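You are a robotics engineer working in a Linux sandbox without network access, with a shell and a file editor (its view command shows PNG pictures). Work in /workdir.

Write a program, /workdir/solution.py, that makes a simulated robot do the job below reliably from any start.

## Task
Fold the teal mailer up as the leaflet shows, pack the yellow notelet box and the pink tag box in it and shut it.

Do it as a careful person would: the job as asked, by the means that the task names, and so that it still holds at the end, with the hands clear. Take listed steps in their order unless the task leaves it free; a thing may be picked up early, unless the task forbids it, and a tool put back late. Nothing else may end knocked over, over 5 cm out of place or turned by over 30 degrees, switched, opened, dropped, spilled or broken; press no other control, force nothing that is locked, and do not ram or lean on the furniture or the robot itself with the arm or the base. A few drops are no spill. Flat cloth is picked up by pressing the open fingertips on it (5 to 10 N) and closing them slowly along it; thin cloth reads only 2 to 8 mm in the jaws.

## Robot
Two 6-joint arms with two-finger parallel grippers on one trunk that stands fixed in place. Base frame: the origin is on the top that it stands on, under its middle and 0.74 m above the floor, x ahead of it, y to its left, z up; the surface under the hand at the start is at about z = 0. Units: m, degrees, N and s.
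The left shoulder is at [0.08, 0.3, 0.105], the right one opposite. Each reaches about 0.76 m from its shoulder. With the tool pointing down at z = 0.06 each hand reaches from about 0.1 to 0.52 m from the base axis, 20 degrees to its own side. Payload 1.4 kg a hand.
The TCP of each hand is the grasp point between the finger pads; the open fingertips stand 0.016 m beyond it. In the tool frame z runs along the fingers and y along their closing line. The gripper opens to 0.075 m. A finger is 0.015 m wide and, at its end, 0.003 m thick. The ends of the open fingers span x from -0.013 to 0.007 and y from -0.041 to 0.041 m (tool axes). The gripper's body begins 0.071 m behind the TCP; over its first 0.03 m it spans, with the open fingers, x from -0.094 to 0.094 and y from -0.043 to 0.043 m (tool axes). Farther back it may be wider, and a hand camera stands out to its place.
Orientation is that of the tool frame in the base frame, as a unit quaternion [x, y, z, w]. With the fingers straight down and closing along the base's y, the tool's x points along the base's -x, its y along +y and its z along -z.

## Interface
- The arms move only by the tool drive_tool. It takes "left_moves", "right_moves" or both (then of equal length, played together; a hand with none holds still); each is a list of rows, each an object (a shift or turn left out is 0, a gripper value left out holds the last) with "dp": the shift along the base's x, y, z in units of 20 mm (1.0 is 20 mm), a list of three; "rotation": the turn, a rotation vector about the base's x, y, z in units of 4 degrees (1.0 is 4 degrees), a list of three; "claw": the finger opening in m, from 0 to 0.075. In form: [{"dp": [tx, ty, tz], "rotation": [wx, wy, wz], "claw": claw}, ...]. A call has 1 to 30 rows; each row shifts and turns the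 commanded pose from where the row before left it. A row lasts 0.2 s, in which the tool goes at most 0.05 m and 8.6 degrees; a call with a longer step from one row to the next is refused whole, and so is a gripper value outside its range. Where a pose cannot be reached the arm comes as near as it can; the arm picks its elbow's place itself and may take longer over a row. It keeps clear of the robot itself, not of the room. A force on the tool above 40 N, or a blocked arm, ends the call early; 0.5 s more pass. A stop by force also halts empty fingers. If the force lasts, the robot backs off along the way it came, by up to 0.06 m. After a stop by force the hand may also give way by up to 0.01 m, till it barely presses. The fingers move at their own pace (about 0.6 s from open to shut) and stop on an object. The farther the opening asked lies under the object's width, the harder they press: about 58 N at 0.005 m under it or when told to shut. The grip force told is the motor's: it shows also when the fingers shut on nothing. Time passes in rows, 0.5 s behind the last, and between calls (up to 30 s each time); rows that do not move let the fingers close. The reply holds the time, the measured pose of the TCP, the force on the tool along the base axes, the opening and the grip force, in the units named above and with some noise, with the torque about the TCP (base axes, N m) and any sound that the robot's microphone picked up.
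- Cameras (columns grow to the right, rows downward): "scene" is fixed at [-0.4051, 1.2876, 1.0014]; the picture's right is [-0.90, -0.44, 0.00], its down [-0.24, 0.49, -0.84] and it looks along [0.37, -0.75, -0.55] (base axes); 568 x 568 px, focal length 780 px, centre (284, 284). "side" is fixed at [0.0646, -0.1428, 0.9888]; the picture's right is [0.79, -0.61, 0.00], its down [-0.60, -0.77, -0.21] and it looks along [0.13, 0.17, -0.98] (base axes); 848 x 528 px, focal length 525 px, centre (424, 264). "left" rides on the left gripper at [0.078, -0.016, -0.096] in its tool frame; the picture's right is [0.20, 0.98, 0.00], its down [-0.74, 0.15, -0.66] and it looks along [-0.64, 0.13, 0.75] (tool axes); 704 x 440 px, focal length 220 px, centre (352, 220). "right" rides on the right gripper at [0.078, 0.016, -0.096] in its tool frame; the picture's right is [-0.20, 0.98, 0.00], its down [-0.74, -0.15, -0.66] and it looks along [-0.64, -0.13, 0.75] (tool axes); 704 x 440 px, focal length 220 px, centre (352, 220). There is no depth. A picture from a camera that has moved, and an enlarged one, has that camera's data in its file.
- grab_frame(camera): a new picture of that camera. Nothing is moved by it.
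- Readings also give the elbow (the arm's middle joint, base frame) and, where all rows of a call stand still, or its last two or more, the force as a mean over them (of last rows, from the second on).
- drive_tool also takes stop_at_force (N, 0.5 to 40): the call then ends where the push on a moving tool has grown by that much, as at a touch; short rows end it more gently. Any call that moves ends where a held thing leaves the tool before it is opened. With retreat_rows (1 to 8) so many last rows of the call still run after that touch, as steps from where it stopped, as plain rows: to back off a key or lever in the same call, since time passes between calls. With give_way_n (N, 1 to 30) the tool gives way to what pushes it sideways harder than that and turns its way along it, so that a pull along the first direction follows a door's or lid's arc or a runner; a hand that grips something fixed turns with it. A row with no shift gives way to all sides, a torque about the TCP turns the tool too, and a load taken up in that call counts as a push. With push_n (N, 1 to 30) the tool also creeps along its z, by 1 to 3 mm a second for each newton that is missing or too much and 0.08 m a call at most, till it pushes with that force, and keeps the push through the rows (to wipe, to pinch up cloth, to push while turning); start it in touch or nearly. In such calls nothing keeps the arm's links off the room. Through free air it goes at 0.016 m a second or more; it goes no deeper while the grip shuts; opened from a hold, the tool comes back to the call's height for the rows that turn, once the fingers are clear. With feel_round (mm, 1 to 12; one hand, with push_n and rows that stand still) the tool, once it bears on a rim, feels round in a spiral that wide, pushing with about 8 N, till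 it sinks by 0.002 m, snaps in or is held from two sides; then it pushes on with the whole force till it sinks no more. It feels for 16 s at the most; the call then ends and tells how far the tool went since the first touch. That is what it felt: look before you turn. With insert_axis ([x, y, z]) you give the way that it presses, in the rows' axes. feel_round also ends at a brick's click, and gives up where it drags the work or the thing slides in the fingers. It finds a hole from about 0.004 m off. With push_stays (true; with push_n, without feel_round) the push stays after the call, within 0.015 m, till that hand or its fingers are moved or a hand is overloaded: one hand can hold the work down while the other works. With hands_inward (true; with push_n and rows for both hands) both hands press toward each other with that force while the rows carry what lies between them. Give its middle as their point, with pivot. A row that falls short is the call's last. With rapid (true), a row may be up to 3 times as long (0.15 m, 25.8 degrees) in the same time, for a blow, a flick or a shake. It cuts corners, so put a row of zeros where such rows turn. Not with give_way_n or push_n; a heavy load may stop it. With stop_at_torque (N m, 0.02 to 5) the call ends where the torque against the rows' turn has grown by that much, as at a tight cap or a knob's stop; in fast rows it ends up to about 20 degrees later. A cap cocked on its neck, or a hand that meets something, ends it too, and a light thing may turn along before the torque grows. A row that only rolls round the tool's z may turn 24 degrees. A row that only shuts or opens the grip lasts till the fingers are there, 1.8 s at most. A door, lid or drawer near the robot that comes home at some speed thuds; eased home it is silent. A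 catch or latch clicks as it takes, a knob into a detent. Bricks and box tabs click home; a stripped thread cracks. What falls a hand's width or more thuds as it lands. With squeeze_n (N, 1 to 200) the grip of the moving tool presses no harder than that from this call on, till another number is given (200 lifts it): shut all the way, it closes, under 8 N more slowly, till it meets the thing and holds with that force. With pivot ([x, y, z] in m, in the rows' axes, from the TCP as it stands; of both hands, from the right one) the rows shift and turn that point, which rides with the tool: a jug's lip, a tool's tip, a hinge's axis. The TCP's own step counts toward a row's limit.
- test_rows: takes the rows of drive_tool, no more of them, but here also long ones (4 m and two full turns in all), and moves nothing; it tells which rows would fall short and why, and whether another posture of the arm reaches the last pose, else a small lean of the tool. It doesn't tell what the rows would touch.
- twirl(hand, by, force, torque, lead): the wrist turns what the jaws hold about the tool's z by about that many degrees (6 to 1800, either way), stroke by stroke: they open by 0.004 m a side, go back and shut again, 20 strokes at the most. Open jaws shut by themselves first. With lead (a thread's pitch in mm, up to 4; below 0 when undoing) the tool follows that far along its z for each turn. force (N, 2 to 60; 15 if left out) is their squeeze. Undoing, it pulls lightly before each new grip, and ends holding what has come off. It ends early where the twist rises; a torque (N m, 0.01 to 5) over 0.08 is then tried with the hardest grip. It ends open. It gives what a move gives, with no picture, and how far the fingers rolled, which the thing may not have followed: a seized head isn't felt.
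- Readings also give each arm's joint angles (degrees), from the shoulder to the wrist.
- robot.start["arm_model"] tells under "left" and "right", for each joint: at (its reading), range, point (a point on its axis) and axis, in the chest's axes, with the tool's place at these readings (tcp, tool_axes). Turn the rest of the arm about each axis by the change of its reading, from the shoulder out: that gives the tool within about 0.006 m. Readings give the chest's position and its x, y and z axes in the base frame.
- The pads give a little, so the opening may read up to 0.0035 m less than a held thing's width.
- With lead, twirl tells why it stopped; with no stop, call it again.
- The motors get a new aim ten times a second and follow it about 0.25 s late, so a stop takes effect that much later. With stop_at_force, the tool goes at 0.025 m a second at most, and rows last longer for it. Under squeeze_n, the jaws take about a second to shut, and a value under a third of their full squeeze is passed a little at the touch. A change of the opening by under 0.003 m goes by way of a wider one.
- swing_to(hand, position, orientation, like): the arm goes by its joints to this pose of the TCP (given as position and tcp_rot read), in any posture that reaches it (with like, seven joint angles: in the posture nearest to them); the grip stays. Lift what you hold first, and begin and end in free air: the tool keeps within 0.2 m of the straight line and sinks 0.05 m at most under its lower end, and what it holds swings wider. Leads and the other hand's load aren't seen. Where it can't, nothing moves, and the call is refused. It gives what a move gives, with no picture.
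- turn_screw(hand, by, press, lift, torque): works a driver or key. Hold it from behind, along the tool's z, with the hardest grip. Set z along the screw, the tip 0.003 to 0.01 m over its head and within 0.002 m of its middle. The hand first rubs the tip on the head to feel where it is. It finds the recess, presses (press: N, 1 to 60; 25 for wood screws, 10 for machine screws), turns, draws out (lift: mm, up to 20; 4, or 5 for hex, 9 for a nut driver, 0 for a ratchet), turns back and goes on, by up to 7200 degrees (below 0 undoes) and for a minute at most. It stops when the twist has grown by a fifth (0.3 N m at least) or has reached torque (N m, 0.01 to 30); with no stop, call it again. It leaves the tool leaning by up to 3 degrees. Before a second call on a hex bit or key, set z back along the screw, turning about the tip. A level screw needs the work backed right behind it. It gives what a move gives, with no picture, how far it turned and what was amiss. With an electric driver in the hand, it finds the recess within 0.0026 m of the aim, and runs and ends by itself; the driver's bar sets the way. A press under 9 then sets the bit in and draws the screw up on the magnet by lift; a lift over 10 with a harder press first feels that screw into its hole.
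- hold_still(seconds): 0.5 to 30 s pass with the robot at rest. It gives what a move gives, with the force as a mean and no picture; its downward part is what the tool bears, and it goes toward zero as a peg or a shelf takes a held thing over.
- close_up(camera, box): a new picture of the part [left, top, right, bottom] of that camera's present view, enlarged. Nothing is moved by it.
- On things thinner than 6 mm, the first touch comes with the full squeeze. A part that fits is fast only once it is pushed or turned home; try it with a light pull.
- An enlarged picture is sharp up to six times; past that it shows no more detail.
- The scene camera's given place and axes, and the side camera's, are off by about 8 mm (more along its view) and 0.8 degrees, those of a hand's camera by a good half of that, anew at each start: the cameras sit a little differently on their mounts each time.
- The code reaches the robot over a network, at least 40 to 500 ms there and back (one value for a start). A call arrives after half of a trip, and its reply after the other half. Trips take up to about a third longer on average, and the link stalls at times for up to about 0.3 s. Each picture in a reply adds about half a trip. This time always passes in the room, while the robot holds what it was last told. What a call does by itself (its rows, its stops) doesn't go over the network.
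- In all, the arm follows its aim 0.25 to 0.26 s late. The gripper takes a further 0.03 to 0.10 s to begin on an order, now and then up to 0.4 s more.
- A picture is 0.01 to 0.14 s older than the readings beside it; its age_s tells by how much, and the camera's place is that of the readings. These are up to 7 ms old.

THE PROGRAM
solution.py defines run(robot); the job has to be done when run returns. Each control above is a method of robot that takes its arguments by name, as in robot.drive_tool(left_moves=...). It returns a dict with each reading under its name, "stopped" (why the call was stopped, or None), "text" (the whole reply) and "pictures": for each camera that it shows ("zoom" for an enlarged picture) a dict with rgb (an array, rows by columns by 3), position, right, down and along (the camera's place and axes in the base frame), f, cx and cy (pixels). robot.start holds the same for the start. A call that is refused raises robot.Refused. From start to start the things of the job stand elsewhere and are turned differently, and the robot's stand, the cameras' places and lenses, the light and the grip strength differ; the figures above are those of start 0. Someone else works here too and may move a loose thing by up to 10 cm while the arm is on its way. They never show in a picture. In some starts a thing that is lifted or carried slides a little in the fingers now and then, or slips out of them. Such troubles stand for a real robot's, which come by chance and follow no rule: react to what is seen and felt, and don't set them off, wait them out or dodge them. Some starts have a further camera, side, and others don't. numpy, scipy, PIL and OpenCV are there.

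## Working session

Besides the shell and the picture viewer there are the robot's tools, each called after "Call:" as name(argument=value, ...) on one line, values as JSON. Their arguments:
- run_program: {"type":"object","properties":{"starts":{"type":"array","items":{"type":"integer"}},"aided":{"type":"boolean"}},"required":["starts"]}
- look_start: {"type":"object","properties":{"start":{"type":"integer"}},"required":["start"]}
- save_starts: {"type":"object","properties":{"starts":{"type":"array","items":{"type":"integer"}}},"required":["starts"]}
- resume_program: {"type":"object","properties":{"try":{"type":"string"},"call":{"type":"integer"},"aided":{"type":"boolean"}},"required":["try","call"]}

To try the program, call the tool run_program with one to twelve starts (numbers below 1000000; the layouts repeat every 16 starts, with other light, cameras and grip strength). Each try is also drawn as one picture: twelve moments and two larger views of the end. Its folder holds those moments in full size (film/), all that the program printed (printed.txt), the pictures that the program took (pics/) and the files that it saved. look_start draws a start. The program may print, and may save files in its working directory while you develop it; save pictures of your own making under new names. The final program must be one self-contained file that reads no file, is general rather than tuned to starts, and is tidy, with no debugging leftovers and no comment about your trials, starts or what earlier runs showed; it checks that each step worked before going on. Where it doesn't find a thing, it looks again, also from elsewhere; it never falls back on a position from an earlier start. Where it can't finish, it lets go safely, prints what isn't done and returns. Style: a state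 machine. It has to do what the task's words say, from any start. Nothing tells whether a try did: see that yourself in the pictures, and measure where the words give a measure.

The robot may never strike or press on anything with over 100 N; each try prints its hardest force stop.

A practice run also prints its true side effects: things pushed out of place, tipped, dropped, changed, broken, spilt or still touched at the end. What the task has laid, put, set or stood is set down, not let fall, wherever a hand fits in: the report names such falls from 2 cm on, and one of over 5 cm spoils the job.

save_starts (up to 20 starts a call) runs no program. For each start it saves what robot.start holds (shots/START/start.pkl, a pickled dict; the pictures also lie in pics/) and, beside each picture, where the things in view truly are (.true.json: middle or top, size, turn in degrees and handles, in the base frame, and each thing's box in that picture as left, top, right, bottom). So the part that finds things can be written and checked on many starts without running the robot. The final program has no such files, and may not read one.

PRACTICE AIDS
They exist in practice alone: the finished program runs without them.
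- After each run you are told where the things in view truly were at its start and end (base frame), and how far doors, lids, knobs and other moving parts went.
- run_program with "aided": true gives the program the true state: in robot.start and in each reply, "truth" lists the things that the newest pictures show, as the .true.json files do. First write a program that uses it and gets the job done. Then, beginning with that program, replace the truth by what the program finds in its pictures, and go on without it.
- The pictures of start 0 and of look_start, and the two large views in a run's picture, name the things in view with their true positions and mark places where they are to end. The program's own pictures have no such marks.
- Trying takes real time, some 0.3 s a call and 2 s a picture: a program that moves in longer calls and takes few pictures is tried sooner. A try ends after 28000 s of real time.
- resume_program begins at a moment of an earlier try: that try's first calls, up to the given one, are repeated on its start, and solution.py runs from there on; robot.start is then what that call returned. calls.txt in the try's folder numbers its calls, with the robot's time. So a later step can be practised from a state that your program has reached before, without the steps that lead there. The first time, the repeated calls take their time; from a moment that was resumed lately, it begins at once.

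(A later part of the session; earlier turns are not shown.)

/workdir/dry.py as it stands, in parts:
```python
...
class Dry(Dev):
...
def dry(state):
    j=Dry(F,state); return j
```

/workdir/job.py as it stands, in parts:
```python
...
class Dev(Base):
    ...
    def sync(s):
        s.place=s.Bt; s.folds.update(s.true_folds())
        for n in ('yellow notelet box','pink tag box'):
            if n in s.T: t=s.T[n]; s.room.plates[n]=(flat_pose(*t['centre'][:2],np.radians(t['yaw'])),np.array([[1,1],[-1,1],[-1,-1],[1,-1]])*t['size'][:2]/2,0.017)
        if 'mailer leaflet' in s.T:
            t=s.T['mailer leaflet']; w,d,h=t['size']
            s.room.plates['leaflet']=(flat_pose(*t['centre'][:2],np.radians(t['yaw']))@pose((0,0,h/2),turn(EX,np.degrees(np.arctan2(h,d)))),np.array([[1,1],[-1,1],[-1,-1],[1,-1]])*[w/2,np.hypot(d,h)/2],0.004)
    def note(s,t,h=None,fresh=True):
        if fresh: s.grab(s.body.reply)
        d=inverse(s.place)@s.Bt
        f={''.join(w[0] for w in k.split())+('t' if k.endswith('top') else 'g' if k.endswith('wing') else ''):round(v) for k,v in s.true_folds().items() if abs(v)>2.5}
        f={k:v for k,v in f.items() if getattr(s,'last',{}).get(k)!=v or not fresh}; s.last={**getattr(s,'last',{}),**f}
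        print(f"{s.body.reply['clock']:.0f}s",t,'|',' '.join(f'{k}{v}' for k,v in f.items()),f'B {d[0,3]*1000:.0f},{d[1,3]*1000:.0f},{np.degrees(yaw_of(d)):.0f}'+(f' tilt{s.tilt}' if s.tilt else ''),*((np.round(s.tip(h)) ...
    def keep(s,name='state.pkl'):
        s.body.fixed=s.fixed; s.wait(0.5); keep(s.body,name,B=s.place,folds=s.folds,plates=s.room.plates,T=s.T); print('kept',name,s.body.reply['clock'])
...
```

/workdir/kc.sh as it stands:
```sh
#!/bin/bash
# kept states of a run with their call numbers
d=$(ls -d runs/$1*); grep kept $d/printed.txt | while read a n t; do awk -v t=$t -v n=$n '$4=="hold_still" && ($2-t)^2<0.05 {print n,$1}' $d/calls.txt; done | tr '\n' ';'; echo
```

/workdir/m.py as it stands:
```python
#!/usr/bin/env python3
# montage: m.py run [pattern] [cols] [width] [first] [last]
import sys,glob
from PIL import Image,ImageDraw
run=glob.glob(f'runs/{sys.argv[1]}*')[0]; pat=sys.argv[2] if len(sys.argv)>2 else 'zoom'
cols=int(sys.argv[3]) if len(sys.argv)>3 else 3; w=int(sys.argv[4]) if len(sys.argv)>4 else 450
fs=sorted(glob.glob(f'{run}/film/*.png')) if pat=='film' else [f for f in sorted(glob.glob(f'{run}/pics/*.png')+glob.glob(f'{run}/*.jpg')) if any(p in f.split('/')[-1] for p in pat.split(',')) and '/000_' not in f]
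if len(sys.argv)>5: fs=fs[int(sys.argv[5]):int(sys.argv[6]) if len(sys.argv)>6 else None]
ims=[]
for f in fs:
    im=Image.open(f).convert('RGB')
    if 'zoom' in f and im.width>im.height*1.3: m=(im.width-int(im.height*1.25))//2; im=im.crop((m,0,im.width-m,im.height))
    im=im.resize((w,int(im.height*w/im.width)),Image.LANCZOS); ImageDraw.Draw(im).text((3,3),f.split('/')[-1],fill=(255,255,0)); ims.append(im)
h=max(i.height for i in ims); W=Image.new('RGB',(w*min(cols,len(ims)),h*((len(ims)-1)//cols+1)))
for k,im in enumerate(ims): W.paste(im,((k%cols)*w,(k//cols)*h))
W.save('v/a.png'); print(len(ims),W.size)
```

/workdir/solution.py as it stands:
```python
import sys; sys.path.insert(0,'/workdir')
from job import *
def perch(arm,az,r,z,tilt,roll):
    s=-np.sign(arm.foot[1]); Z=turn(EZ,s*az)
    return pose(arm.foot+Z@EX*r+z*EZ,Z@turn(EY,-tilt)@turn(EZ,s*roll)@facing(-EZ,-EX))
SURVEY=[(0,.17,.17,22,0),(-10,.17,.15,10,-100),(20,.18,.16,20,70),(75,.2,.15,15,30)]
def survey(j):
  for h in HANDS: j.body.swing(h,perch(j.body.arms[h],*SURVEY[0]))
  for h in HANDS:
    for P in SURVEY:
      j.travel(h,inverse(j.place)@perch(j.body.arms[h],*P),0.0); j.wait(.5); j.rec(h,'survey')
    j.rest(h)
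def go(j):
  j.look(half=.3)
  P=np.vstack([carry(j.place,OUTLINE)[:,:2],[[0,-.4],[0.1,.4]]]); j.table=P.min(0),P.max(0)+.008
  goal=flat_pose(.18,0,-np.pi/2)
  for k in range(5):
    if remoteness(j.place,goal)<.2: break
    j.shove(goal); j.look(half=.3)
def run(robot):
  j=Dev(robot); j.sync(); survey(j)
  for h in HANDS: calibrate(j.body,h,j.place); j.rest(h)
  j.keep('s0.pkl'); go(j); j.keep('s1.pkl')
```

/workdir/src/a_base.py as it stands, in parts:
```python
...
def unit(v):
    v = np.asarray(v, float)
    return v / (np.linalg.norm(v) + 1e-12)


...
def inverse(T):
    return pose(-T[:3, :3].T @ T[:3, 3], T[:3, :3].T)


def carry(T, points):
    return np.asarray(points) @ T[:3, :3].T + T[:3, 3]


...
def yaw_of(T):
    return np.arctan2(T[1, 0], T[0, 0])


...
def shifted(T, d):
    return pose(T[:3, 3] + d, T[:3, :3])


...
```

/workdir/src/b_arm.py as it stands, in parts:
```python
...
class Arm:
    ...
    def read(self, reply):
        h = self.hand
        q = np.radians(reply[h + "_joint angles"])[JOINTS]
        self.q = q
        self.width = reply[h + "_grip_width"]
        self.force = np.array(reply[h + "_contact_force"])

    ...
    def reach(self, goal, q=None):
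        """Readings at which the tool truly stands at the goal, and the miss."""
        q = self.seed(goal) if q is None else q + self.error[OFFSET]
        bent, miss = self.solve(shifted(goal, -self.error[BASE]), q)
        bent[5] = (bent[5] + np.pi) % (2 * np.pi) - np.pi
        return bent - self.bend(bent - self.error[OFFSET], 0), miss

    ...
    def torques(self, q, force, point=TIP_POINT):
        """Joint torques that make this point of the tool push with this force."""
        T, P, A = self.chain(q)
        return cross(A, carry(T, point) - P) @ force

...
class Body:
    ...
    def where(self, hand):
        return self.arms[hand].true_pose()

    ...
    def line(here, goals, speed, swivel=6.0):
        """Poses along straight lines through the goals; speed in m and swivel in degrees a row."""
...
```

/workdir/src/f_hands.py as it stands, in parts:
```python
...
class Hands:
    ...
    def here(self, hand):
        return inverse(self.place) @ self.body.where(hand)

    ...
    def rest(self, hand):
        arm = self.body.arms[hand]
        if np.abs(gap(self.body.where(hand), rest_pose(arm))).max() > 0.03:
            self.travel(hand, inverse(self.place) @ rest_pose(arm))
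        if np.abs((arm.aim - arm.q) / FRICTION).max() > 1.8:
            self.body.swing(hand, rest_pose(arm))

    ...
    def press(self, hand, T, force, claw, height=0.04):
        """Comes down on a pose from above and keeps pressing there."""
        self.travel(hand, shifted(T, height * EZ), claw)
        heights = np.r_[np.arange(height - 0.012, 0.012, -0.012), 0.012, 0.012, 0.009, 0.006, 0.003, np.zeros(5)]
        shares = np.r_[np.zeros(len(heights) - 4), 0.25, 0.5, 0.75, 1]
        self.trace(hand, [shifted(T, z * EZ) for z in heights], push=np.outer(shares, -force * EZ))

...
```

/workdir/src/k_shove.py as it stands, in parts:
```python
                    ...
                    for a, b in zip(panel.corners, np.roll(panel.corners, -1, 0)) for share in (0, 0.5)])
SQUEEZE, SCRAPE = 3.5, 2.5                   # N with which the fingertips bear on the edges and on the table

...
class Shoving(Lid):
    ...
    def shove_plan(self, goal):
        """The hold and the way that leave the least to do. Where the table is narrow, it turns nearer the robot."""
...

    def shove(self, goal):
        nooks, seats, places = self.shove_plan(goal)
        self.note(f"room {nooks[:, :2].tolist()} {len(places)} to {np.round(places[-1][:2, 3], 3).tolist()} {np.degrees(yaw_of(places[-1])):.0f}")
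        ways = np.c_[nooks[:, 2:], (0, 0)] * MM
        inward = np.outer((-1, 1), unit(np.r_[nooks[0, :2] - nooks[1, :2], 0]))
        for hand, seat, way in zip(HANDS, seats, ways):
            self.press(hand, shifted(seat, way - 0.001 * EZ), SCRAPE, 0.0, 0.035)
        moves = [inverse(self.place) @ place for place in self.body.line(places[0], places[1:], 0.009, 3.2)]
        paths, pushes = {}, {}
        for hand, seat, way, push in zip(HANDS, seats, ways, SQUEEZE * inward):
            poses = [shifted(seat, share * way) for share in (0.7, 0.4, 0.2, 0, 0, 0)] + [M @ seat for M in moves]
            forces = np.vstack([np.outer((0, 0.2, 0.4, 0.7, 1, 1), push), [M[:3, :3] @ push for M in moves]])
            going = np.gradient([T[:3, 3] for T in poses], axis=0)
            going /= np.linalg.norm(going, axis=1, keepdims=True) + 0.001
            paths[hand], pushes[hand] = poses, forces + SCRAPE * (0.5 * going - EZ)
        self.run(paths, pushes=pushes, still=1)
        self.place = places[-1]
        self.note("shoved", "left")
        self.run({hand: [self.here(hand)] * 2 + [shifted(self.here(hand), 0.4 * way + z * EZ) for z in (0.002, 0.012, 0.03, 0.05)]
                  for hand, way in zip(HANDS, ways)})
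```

View /workdir/v/a.png

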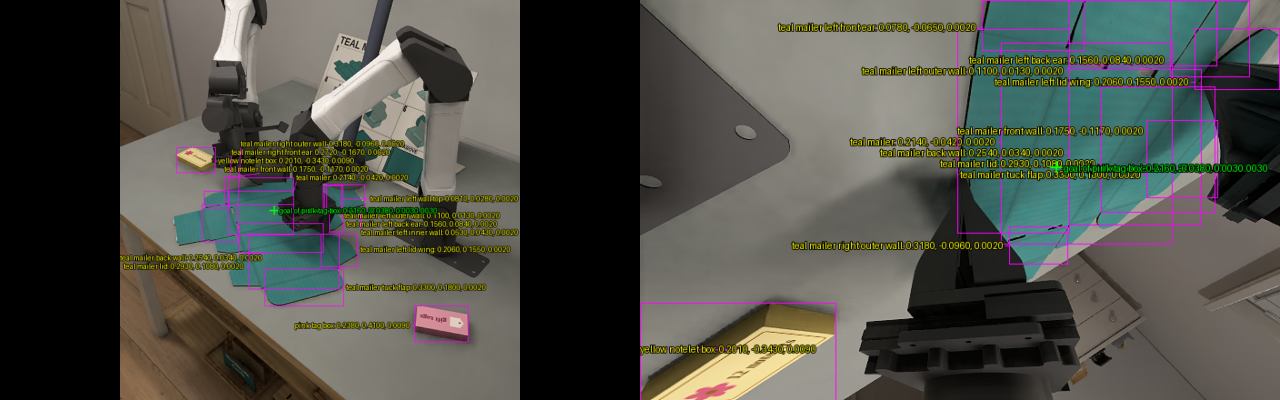

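```bash
cd /workdir; ./kc.sh 067; cat >> job.py <<'EOF'
    def chunked(s,n=4,least=15):
        run=s.run
        def piece(paths,claws=None,pushes=None,**k):
            N=max(len(p) for p in paths.values())
            if N<least or len(paths)<2: return run(paths,claws,pushes,**k)
            for a in range(0,N,n):
                try: run({h:p[a:a+n] for h,p in paths.items()},None,{h:f[a:a+n] for h,f in (pushes or {}).items()})
                finally:
                    print(a,*[(np.round((s.body.where(h)@np.r_[TIP_POINT,1]-s.place@p[min(a+n,N)-1]@np.r_[TIP_POINT,1])[:3]*1000).astype(int).tolist(),np.round(s.body.arms[h].force).astype(int).tolist()) for h,p in paths.items()])
        s.run=piece
EOF
python3 - <<'EOF'
s=open('solution.py').read()
s=s[:s.index('def run(')]+"def run(robot):\n  j=Dev(robot,'067_start31/s0.pkl'); j.chunked(); go(j); j.keep('s1.pkl')\n"
open('solution.py','w').write(s)
EOF
```

```text
s0.pkl 65;
```

Call:
resume_program(try="067_start31", call=65, aided=true)

```text
start 31: the program ran to its end; ended at 199 s after 42 calls; force stops 0; side effects: none; picture: runs/068_start31/film.png
truly, at the start (base frame, m): teal mailer middle [0.217, 0.009, 0.002], turned 87.0 degrees; yellow notelet box middle [0.201, -0.343, 0.009], turned 94.0 degrees; teal mailer inside top [0.213, 0.009, 0.003], turned 87.0 degrees; pink tag box middle [0.238, 0.41, 0.009], turned -61.0 degrees; teal mailer left front ear middle [0.295, -0.105, 0.002], turned to -0.0 degrees (shut 90.0, open 0.0); teal mailer left inner wall middle [0.207, -0.172, 0.002], turned to 0.0 degrees (shut 90.0, open 0.0); teal mailer left wall top middle [0.209, -0.14, 0.002], turned to 0.0 degrees (shut 90.0, open 0.0); teal mailer left outer wall middle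 [0.21, -0.108, 0.002], turned to -0.0 degrees (shut 90.0, open 0.0); teal mailer right inner wall middle [0.228, 0.191, 0.002], turned to 0.0 degrees (shut 90.0, open 0.0); teal mailer front wall middle [0.302, 0.004, 0.002], turned to 0.0 degrees (shut 90.0, open 0.0); teal mailer right wall top middle [0.226, 0.159, 0.002], turned to 0.0 degrees (shut 90.0, open 0.0); teal mailer left back ear middle [0.127, -0.096, 0.002], turned to 0.0 degrees (shut 90.0, open 0.0); teal mailer right outer wall middle [0.224, 0.126, 0.002], turned to -0.0 degrees (shut 90.0, open 0.0); teal mailer right front ear middle [0.308, 0.114, 0.002], turned to -0.0 degrees (shut 90.0, open 0.0); teal mailer right back ear middle [0.14, 0.124, 0.002], turned to 0.0 degrees (shut 90.0, open 0.0); teal mailer back wall middle [0.132, 0.014, 0.002], turned to -0.0 degrees (shut 90.0, open 0.0)
truly, at the end (base frame, m): teal mailer middle [0.182, -0.006, 0.002], turned -84.0 degrees; yellow notelet box middle [0.201, -0.343, 0.009], turned 94.0 degrees; teal mailer inside top [0.186, -0.005, 0.003], turned -84.0 degrees; pink tag box middle [0.238, 0.41, 0.009], turned -61.0 degrees; teal mailer right front ear middle [0.109, -0.123, 0.002], turned to 0.0 degrees (shut 90.0, open 0.0); teal mailer left back ear middle [0.254, 0.112, 0.002], turned to 0.0 degrees (shut 90.0, open 0.0); teal mailer left wall top middle [0.167, 0.143, 0.002], turned to 0.2 degrees (shut 90.0, open 0.0); teal mailer left inner wall middle [0.163, 0.175, 0.002], turned to 0.1 degrees (shut 90.0, open 0.0); teal mailer left outer wall middle [0.17, 0.111, 0.002], turned to 0.0 degrees (shut 90.0, open 0.0); teal mailer right wall top middle [0.197, -0.155, 0.002], turned to 0.0 degrees (shut 90.0, open 0.0);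 teal mailer right outer wall middle [0.194, -0.123, 0.002], turned to 0.0 degrees (shut 90.0, open 0.0); teal mailer right inner wall middle [0.2, -0.186, 0.002], turned to -0.0 degrees (shut 90.0, open 0.0); teal mailer left lid wing middle [0.341, 0.109, 0.002], turned to 0.0 degrees (shut 90.0, open 0.0); teal mailer front wall middle [0.097, -0.014, 0.002], turned to 0.0 degrees (shut 90.0, open 0.0); teal mailer back wall middle [0.267, 0.003, 0.002], turned to -0.0 degrees (shut 90.0, open 0.0); teal mailer left front ear middle [0.087, 0.095, 0.002], turned to 1.1 degrees (shut 90.0, open 0.0)
truly, parts that move: teal mailer left front ear turns from 90 (shut) to 0 (open) degrees: -0 at the start, -0 to 1.2 on the way, 1.1 at the end; teal mailer left inner wall turns from 90 (shut) to 0 (open) degrees: 0 at the start, 0 to 0.1 on the way, 0.1 at the end; teal mailer left wall top turns from 90 (shut) to 0 (open) degrees: 0 at the start, 0 to 0.3 on the way, 0.2 at the end; teal mailer left outer wall turns from 90 (shut) to 0 (open) degrees: -0 at the start, -0.1 to 0.7 on the way, 0 at the end; teal mailer right inner wall turns from 90 (shut) to 0 (open) degrees: 0 at the start, 0 to 0 on the way, -0 at the end; teal mailer front wall turns from 90 (shut) to 0 (open) degrees: 0 at the start, 0 to 0 on the way, 0 at the end; teal mailer right wall top turns from 90 (shut) to 0 (open) degrees: 0 at the start, 0 to 0 on the way, 0 at the end; teal mailer left back ear turns from 90 (shut) to 0 (open) degrees: 0 at the start, -0.1 to 0.7 on the way, 0 at the end
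124s look |  B 0,0,-0
124s room [[97, 118], [-143, -63]] 10 to [0.241, -0.054] 7 |  B 0,0,-0
0 ([-8, 18, 0], [-1, 12, 16]) ([-3, 1, 0], [4, -1, 5])
4 ([-30, 14, 1], [-6, 7, 12]) ([-1, 11, 0], [1, 3, 5])
8 ([-14, 4, 0], [-6, 5, 7]) ([7, 7, 0], [3, 1, 4])
12 ([-12, 4, 0], [-5, 4, 3]) ([14, 4, 0], [5, -2, 4])
16 ([-7, 4, 0], [-2, 4, 2]) ([9, 0, 0], [5, -4, 2])
20 ([-2, 1, 0], [-2, 5, 2]) ([0, 0, 0], [2, -3, 1])
24 ([-1, -2, 0], [-2, 4, 1]) ([-2, 0, 0], [0, -2, 0])
28 ([-1, -1, 0], [-1, 4, 2]) ([10, -8, 1], [4, -6, 8])
32 ([-2, 0, 0], [0, 5, 2]) ([17, -14, 1], [6, -11, 20])
149s shoved |  B 11,-6,4 [ 95 118   0] [1 5 2]
151s look |  B 13,-2,2
151s room [[-97, 118], [0, -110]] 8 to [0.19, -0.032] -54 |  B 0,0,0
0 ([-9, 3, 1], [-6, 3, 1]) ([-1, 8, -1], [-1, -3, 0])
4 ([-4, -6, 1], [-3, -1, 4]) ([11, 4, 1], [7, -5, 4])
8 ([-2, -9, 1], [-3, -2, 4]) ([16, 1, 0], [6, -6, 6])
12 ([-1, -6, 1], [-3, 3, 3]) ([12, 0, 1], [4, -6, 4])
16 ([-2, -3, 1], [-3, 2, 4]) ([1, 2, 1], [1, -3, 1])
20 ([-4, -2, 1], [-1, 3, 2]) ([3, 2, 1], [1, -3, 1])
24 ([-2, -2, 0], [-2, 4, 2]) ([5, 2, 1], [0, -4, 0])
175s shoved |  B -0,2,1 [-96 115   0] [-4  1  2]
177s look |  B -1,4,2
177s room [[-143, 63], [143, -63]] 6 to [0.18, 0.0] -90 |  B 0,0,-0
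0 ([3, 15, 1], [0, 12, 13]) ([-2, -4, -1], [-2, -5, 2])
4 ([-6, 12, 0], [-4, 8, 10]) ([-3, 9, 0], [2, 0, 0])
8 ([-26, 5, 1], [-6, 2, 3]) ([-1, 3, 0], [2, -3, 1])
12 ([-23, 3, 1], [-4, 2, 0]) ([3, -2, 0], [3, -4, 4])
16 ([-18, 3, 0], [-2, 4, -1]) ([8, -6, 1], [4, -7, 9])
20 ([-16, 2, 0], [-5, 2, 3]) ([14, -11, 0], [6, -14, 18])
196s shoved |  B 6,1,6 [-145   47   -1] [-2 -5  3]
198s look |  B 6,2,6
kept s1.pkl 198.8
```

```bash
cd /workdir; cat > d4.py <<'EOF'
from dry import *
import solution
j=dry('067_start31/s0.pkl')
def run(paths,claws=None,pushes=None,**k):
    N=max(len(p) for p in paths.values())
    if N>15 and len(paths)==2:
        for h,p in paths.items():
            arm=j.body.arms[h]; X=np.array([carry(j.place@T,TIP_POINT) for T in p]); d=np.gradient(X,axis=0); o=[]
            for k in range(2,N,4):
                q,_=arm.reach(j.place@p[k]); J=np.array([arm.torques(q,e) for e in np.eye(3)]); C=J@np.diag(1/STIFFNESS)@J.T
                o.append(f'{C[2,2]*1000:.1f}/{C[2]@unit(d[k])*1000:.1f}')
            print(h,*o)
    Dry.run(j,paths,claws,pushes,**k)
j.run=run; solution.go(j)
EOF
python3 d4.py
```

```text
room [[97, 118], [-143, -63]] 10 to [0.241, -0.054] 7
left 2.0/3.1 1.9/0.5 1.7/0.9 1.6/0.7 1.6/0.6 1.7/0.5 1.8/0.3 2.0/0.2
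right 1.4/0.1 1.4/-0.4 1.3/-0.5 1.2/-0.5 1.1/-0.2 1.1/-0.0 1.1/0.3 1.3/0.9Traceback (most recent call last):
  File "/workdir/d4.py", line 14, in <module>
    j.run=run; solution.go(j)
               ~~~~~~~~~~~^^^
  File "/workdir/solution.py", line 19, in go
    j.shove(goal); j.look(half=.3)
    ~~~~~~~^^^^^^
  File "/workdir/src/k_shove.py", line 114, in shove
    self.run(paths, pushes=pushes, still=1)
    ~~~~~~~~^^^^^^^^^^^^^^^^^^^^^^^^^^^^^^^
  File "/workdir/d4.py", line 13, in run
    Dry.run(j,paths,claws,pushes,**k)
    ~~~~~~~^^^^^^^^^^^^^^^^^^^^^^^^^^
TypeError: dry.Dry.run() argument after ** must be a mapping, not int
```

```bash
cd /workdir; sed -i 's/def run(paths,claws=None,pushes=None,\*\*k)/def run(paths,claws=None,pushes=None,**kw)/; s/pushes,\*\*k)$/pushes,**kw)/' d4.py; python3 d4.py
```

```text
room [[97, 118], [-143, -63]] 10 to [0.241, -0.054] 7
left 2.0/3.1 1.9/0.5 1.7/0.9 1.6/0.7 1.6/0.6 1.7/0.5 1.8/0.3 2.0/0.2
right 1.4/0.1 1.4/-0.4 1.3/-0.5 1.2/-0.5 1.1/-0.2 1.1/-0.0 1.1/0.3 1.3/0.9
room [[97, 118], [0, -110]] 5 to [0.169, -0.048] -28
left 2.2/0.3 2.2/0.8 2.2/0.8 2.2/0.7 2.4/0.5
right 1.3/0.9 1.3/-0.4 1.2/-0.4 1.2/-0.1 1.4/0.5
   run/shove/go right 6 base=8@2
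room [[-97, 118], [143, -63]] 8 to [0.18, 0.0] -90
left 1.8/2.5 1.8/0.3 1.6/0.5 1.5/0.4 1.6/0.3 1.7/0.3 1.9/0.1
right 1.4/0.8 1.4/-0.8 1.3/-0.8 1.3/-0.5 1.4/-0.4 1.8/0.0 2.2/1.1
   run/shove/go right 6 base=7@2
```

```bash
cd /workdir; python3 - <<'EOF'
s=open('src/k_shove.py').read()
a=s.index("    def shove(")
s=s[:a]+'''    def skim(self, hand, poses):
        """Forces that keep a fingertip at the table: none downward where its friction would dig it in."""
        arm, forces = self.body.arms[hand], []
        for T, step in zip(poses, np.gradient([carry(T, TIP_POINT) for T in poses], axis=0)):
            J = np.array([arm.torques(arm.reach(self.place @ T)[0], axis) for axis in self.place[:3, :3].T])
            give = J / STIFFNESS @ J[2]
            going = step / (np.linalg.norm(step) + 0.0005)
            bearing = SCRAPE * np.clip(1 - 2 * give @ going / give[2], -0.6, 1)
            forces.append(max(bearing, 0) * 0.7 * going - bearing * EZ)
        return np.array(forces)

    def shove(self, goal):
        nooks, seats, places = self.shove_plan(goal)
        self.note(f"room {nooks[:, :2].tolist()} {len(places)} to {np.round(places[-1][:2, 3], 3).tolist()} {np.degrees(yaw_of(places[-1])):.0f}")
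        ways = np.c_[nooks[:, 2:], (0, 0)] * MM
        inward = np.outer((-1, 1), unit(np.r_[nooks[0, :2] - nooks[1, :2], 0]))
        moves = [inverse(self.place) @ place for place in self.body.line(places[0], places[1:], 0.009, 3.2)]
        paths, pushes = {}, {}
        for hand, seat, way, push in zip(HANDS, seats, ways, SQUEEZE * inward):
            self.press(hand, shifted(seat, way - 0.001 * EZ), 2.5, 0.0, 0.035)
            seat = shifted(seat, np.clip(self.tip(hand)[2], -3, 3) * MM * EZ)
            paths[hand] = [shifted(seat, share * way) for share in np.linspace(1, 0, 7)] + [M @ seat for M in moves]
            squeeze = np.vstack([np.outer((0, 0, 0.1, 0.3, 0.5, 0.8, 1), push), [M[:3, :3] @ push for M in moves]])
            pushes[hand] = squeeze + self.skim(hand, paths[hand])
        try:
            self.run(paths, pushes=pushes, still=1)
            self.place = places[-1]
            self.note("shoved", "left")
        finally:
            self.run({hand: [shifted(self.here(hand), (0.4 * way + z * EZ) * (z > 0)) for z in (0, 0.004, 0.015, 0.03, 0.05)]
                      for hand, way in zip(HANDS, ways)}, leeway=0.03)
'''
s=s.replace("SQUEEZE, SCRAPE = 3.5, 2.5 ","SQUEEZE, SCRAPE = 3.5, 1.5 ")
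open('src/k_shove.py','w').write(s)
EOF
python3 m.py 067 left,right 2 704 0 8
```

```text
8 (1408, 1760)
```

View /workdir/v/a.png

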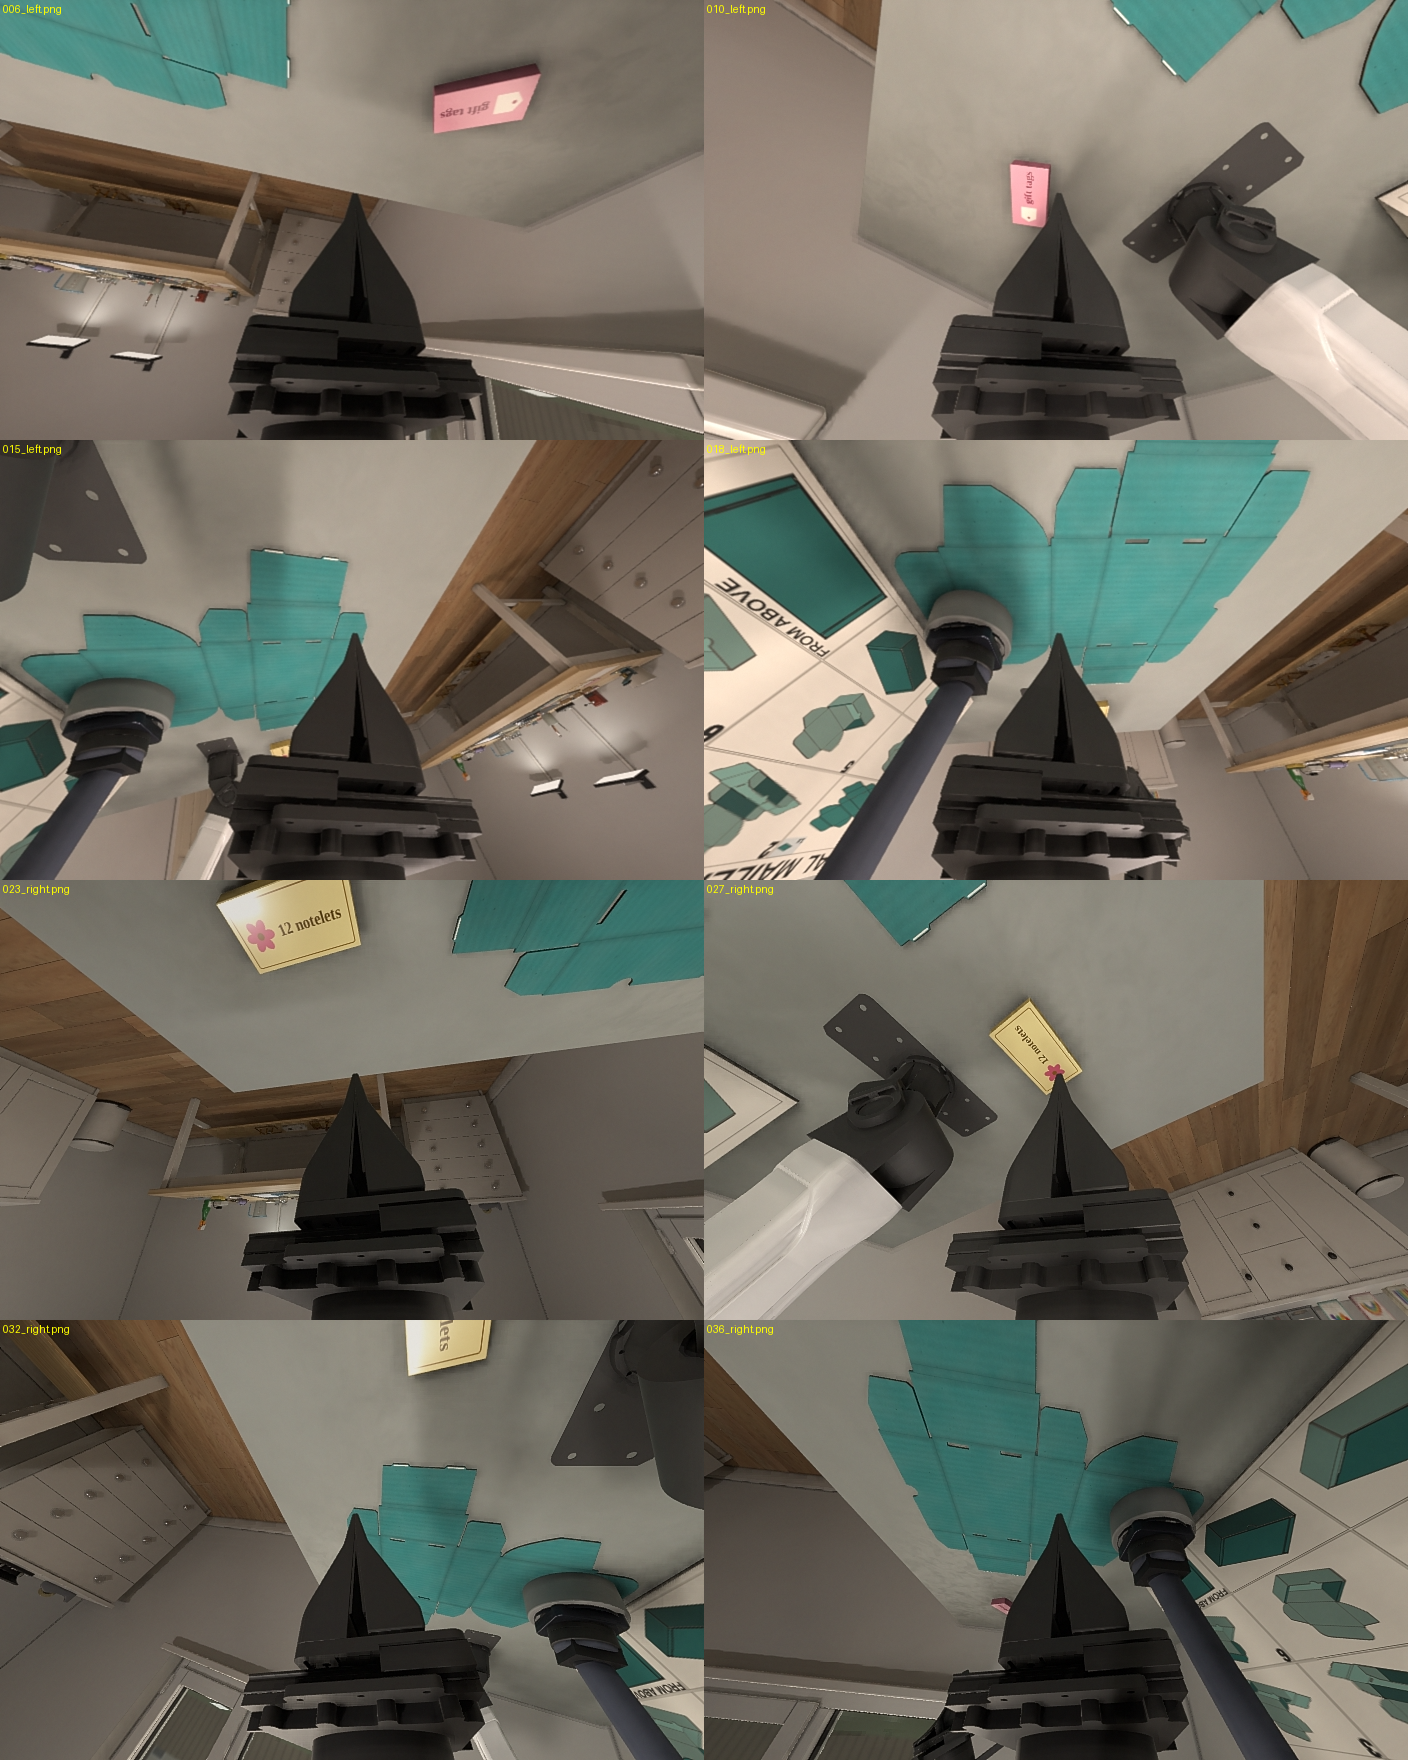

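```bash
cd /workdir; python3 - <<'EOF'
s=open('solution.py').read()
s=s[:s.index('def run(')]+"def run(robot):\n  j=Dev(robot); j.sync(); survey(j)\n"
s=s.replace("    j.rest(h)\n","    if h=='left': j.rest(h)\n")
open('solution.py','w').write(s)
EOF
```

```text
(no output)
```

Call:
run_program(starts=[16,17,18,19,20,21,23,24,26,27,29,30], aided=true)

```text
start 16: the program ran to its end; ended at 55 s after 29 calls; force stops 0; side effects: none; picture: runs/069_start16/film.png
truly, at the start (base frame, m): teal mailer middle [0.135, 0.119, 0.002], turned -82.0 degrees; yellow notelet box middle [0.249, 0.361, 0.009], turned -37.0 degrees; teal mailer inside top [0.139, 0.12, 0.003], turned -82.0 degrees; pink tag box middle [0.207, -0.167, 0.009], turned -45.0 degrees; teal mailer left lid wing middle [0.291, 0.239, 0.002], turned to 0.0 degrees (shut 90.0, open 0.0); teal mailer tuck flap middle [0.382, 0.152, 0.002], turned to -0.0 degrees (shut 90.0, open 0.0); teal mailer lid middle [0.303, 0.141, 0.002], turned to -0.0 degrees (shut 90.0, open 0.0); teal mailer left back ear middle [0.204, 0.239, 0.002], turned to 0.0 degrees (shut 90.0, open 0.0); mailer leaflet middle [0.577, 0.103, 0.133], turned -78.0 degrees; teal mailer back wall middle [0.22, 0.13, 0.002], turned to -0.0 degrees (shut 90.0, open 0.0); teal mailer right lid wing middle [0.317, 0.044, 0.002], turned to 0.0 degrees (shut 90.0, open 0.0); teal mailer left wall top middle [0.115, 0.268, 0.002], turned to 0.0 degrees (shut 90.0, open 0.0); teal mailer left outer wall middle [0.119, 0.236, 0.002], turned to -0.0 degrees (shut 90.0, open 0.0); teal mailer left inner wall middle [0.111, 0.299, 0.002], turned to 0.0 degrees (shut 90.0, open 0.0); teal mailer right back ear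 middle [0.233, 0.021, 0.002], turned to 0.0 degrees (shut 90.0, open 0.0); teal mailer right inner wall middle [0.159, -0.061, 0.002], turned to 0.0 degrees (shut 90.0, open 0.0)
truly, at the end (base frame, m): teal mailer middle [0.135, 0.119, 0.002], turned -82.0 degrees; yellow notelet box middle [0.249, 0.361, 0.009], turned -37.0 degrees; teal mailer inside top [0.139, 0.12, 0.003], turned -82.0 degrees; pink tag box middle [0.207, -0.167, 0.009], turned -45.0 degrees; teal mailer right inner wall middle [0.159, -0.061, 0.002], turned to 0.0 degrees (shut 90.0, open 0.0); teal mailer right wall top middle [0.154, -0.029, 0.002], turned to 0.0 degrees (shut 90.0, open 0.0); teal mailer right front ear middle [0.066, -0.001, 0.002], turned to -0.0 degrees (shut 90.0, open 0.0); teal mailer right outer wall middle [0.15, 0.003, 0.002], turned to -0.0 degrees (shut 90.0, open 0.0); teal mailer left lid wing middle [0.291, 0.239, 0.002], turned to 0.0 degrees (shut 90.0, open 0.0); teal mailer left back ear middle [0.204, 0.239, 0.002], turned to 0.0 degrees (shut 90.0, open 0.0); teal mailer right back ear middle [0.233, 0.021, 0.002], turned to 0.0 degrees (shut 90.0, open 0.0); teal mailer left wall top middle [0.115, 0.268, 0.002], turned to 0.0 degrees (shut 90.0, open 0.0); teal mailer left inner wall middle [0.111, 0.299, 0.002], turned to 0.0 degrees (shut 90.0, open 0.0); teal mailer left outer wall middle [0.119, 0.236, 0.002], turned to -0.0 degrees (shut 90.0, open 0.0); teal mailer lid middle [0.303, 0.141, 0.002], turned to -0.0 degrees (shut 90.0, open 0.0); teal mailer front wall middle [0.05, 0.108, 0.002], turned to 0.0 degrees (shut 90.0, open 0.0)
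truly, parts that move: teal mailer left lid wing turns from 90 (shut) to 0 (open) degrees: 0 at the start, 0 to 0 on the way, 0 at the end; teal mailer tuck flap turns from 90 (shut) to 0 (open) degrees: -0 at the start, -0 to -0 on the way, -0 at the end; teal mailer lid turns from 90 (shut) to 0 (open) degrees: -0 at the start, -0 to -0 on the way, -0 at the end; teal mailer left back ear turns from 90 (shut) to 0 (open) degrees: 0 at the start, 0 to 0 on the way, 0 at the end; teal mailer back wall turns from 90 (shut) to 0 (open) degrees: -0 at the start, -0 to -0 on the way, -0 at the end; teal mailer right lid wing turns from 90 (shut) to 0 (open) degrees: 0 at the start, 0 to 0 on the way, 0 at the end; teal mailer left wall top turns from 90 (shut) to 0 (open) degrees: 0 at the start, 0 to 0 on the way, 0 at the end; teal mailer left outer wall turns from 90 (shut) to 0 (open) degrees: -0 at the start, -0 to -0 on the way, -0 at the end

start 17: the program ran to its end; ended at 50 s after 29 calls; force stops 0; side effects: none; picture: runs/069_start17/film.png
truly, at the start (base frame, m): teal mailer middle [0.165, 0.098, 0.002], turned -58.0 degrees; yellow notelet box middle [0.267, 0.351, 0.009], turned 154.0 degrees; teal mailer inside top [0.168, 0.1, 0.003], turned -58.0 degrees; pink tag box middle [0.207, -0.182, 0.009], turned -28.0 degrees; teal mailer tuck flap middle [0.376, 0.231, 0.002], turned to -0.0 degrees (shut 90.0, open 0.0); teal mailer lid middle [0.308, 0.188, 0.002], turned to -0.0 degrees (shut 90.0, open 0.0); teal mailer left lid wing middle [0.257, 0.272, 0.002], turned to 0.0 degrees (shut 90.0, open 0.0); teal mailer right lid wing middle [0.361, 0.105, 0.002], turned to 0.0 degrees (shut 90.0, open 0.0); teal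 mailer back wall middle [0.237, 0.144, 0.002], turned to -0.0 degrees (shut 90.0, open 0.0); teal mailer left back ear middle [0.178, 0.236, 0.002], turned to 0.0 degrees (shut 90.0, open 0.0); mailer leaflet middle [0.549, 0.079, 0.133], turned -92.0 degrees; teal mailer right back ear middle [0.294, 0.05, 0.002], turned to 0.0 degrees (shut 90.0, open 0.0); teal mailer right inner wall middle [0.261, -0.056, 0.002], turned to 0.0 degrees (shut 90.0, open 0.0); teal mailer right wall top middle [0.244, -0.029, 0.002], turned to 0.0 degrees (shut 90.0, open 0.0); teal mailer left outer wall middle [0.102, 0.198, 0.002], turned to -0.0 degrees (shut 90.0, open 0.0); teal mailer left wall top middle [0.085, 0.225, 0.002], turned to 0.0 degrees (shut 90.0, open 0.0)
truly, at the end (base frame, m): teal mailer middle [0.165, 0.098, 0.002], turned -58.0 degrees; yellow notelet box middle [0.267, 0.351, 0.009], turned 154.0 degrees; teal mailer inside top [0.168, 0.1, 0.003], turned -58.0 degrees; pink tag box middle [0.207, -0.182, 0.009], turned -28.0 degrees; teal mailer right front ear middle [0.152, -0.04, 0.002], turned to -0.0 degrees (shut 90.0, open 0.0); teal mailer left lid wing middle [0.257, 0.272, 0.002], turned to 0.0 degrees (shut 90.0, open 0.0); teal mailer front wall middle [0.093, 0.053, 0.002], turned to 0.0 degrees (shut 90.0, open 0.0); teal mailer right wall top middle [0.244, -0.029, 0.002], turned to 0.0 degrees (shut 90.0, open 0.0); teal mailer right outer wall middle [0.227, -0.002, 0.002], turned to -0.0 degrees (shut 90.0, open 0.0); teal mailer right inner wall middle [0.261, -0.056, 0.002], turned to 0.0 degrees (shut 90.0, open 0.0); teal mailer left back ear middle [0.178, 0.236, 0.002], turned to 0.0 degrees (shut 90.0, open 0.0); teal mailer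 lid middle [0.308, 0.188, 0.002], turned to -0.0 degrees (shut 90.0, open 0.0); teal mailer tuck flap middle [0.376, 0.231, 0.002], turned to -0.0 degrees (shut 90.0, open 0.0); teal mailer back wall middle [0.237, 0.144, 0.002], turned to -0.0 degrees (shut 90.0, open 0.0); teal mailer left outer wall middle [0.102, 0.198, 0.002], turned to -0.0 degrees (shut 90.0, open 0.0); teal mailer left wall top middle [0.085, 0.225, 0.002], turned to 0.0 degrees (shut 90.0, open 0.0)
truly, parts that move: teal mailer tuck flap turns from 90 (shut) to 0 (open) degrees: -0 at the start, -0 to -0 on the way, -0 at the end; teal mailer lid turns from 90 (shut) to 0 (open) degrees: -0 at the start, -0 to -0 on the way, -0 at the end; teal mailer left lid wing turns from 90 (shut) to 0 (open) degrees: 0 at the start, 0 to 0 on the way, 0 at the end; teal mailer right lid wing turns from 90 (shut) to 0 (open) degrees: 0 at the start, 0 to 0 on the way, 0 at the end; teal mailer back wall turns from 90 (shut) to 0 (open) degrees: -0 at the start, -0 to -0 on the way, -0 at the end; teal mailer left back ear turns from 90 (shut) to 0 (open) degrees: 0 at the start, 0 to 0 on the way, 0 at the end; teal mailer right back ear turns from 90 (shut) to 0 (open) degrees: 0 at the start, 0 to 0 on the way, 0 at the end; teal mailer right inner wall turns from 90 (shut) to 0 (open) degrees: 0 at the start, 0 to 0 on the way, 0 at the end

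start 18: the program ran to its end; ended at 48 s after 29 calls; force stops 0; side effects: none; picture: runs/069_start18/film.png
truly, at the start (base frame, m): teal mailer middle [0.175, 0.094, 0.002], turned -117.0 degrees; yellow notelet box middle [0.149, 0.425, 0.009], turned -166.0 degrees; teal mailer inside top [0.179, 0.092, 0.003], turned -117.0 degrees; pink tag box middle [0.243, -0.218, 0.009], turned -69.0 degrees; teal mailer right lid wing middle [0.282, -0.071, 0.002], turned to 0.0 degrees (shut 90.0, open 0.0); teal mailer tuck flap middle [0.397, -0.019, 0.002], turned to -0.0 degrees (shut 90.0, open 0.0); teal mailer lid middle [0.326, 0.017, 0.002], turned to -0.0 degrees (shut 90.0, open 0.0); teal mailer right back ear middle [0.2, -0.042, 0.002], turned to 0.0 degrees (shut 90.0, open 0.0); teal mailer back wall middle [0.251, 0.055, 0.002], turned to -0.0 degrees (shut 90.0, open 0.0); teal mailer right inner wall middle [0.092, -0.067, 0.002], turned to 0.0 degrees (shut 90.0, open 0.0); teal mailer right wall top middle [0.107, -0.039, 0.002], turned to 0.0 degrees (shut 90.0, open 0.0); teal mailer right outer wall middle [0.122, -0.01, 0.002], turned to -0.0 degrees (shut 90.0, open 0.0); teal mailer left lid wing middle [0.371, 0.104, 0.002], turned to 0.0 degrees (shut 90.0, open 0.0); teal mailer left front ear middle [0.15, 0.23, 0.002], turned to -0.0 degrees (shut 90.0, open 0.0)
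truly, at the end (base frame, m): teal mailer middle [0.175, 0.094, 0.002], turned -117.0 degrees; yellow notelet box middle [0.149, 0.425, 0.009], turned -166.0 degrees; teal mailer inside top [0.179, 0.092, 0.003], turned -117.0 degrees; pink tag box middle [0.243, -0.218, 0.009], turned -69.0 degrees; teal mailer right inner wall middle [0.092, -0.067, 0.002], turned to 0.0 degrees (shut 90.0, open 0.0); teal mailer right wall top middle [0.107, -0.039, 0.002], turned to 0.0 degrees (shut 90.0, open 0.0); teal mailer right outer wall middle [0.122, -0.01, 0.002], turned to -0.0 degrees (shut 90.0, open 0.0); teal mailer right back ear middle [0.2, -0.042, 0.002], turned to 0.0 degrees (shut 90.0, open 0.0); teal mailer right front ear middle [0.05, 0.035, 0.002], turned to -0.0 degrees (shut 90.0, open 0.0); teal mailer left inner wall middle [0.258, 0.256, 0.002], turned to 0.0 degrees (shut 90.0, open 0.0); teal mailer left wall top middle [0.243, 0.228, 0.002], turned to 0.0 degrees (shut 90.0, open 0.0); teal mailer left outer wall middle [0.229, 0.199, 0.002], turned to -0.0 degrees (shut 90.0, open 0.0); teal mailer right lid wing middle [0.282, -0.071, 0.002], turned to 0.0 degrees (shut 90.0, open 0.0); teal mailer left front ear middle [0.15, 0.23, 0.002], turned to -0.0 degrees (shut 90.0, open 0.0); teal mailer left back ear middle [0.3, 0.154, 0.002], turned to 0.0 degrees (shut 90.0, open 0.0); teal mailer back wall middle [0.251, 0.055, 0.002], turned to -0.0 degrees (shut 90.0, open 0.0)
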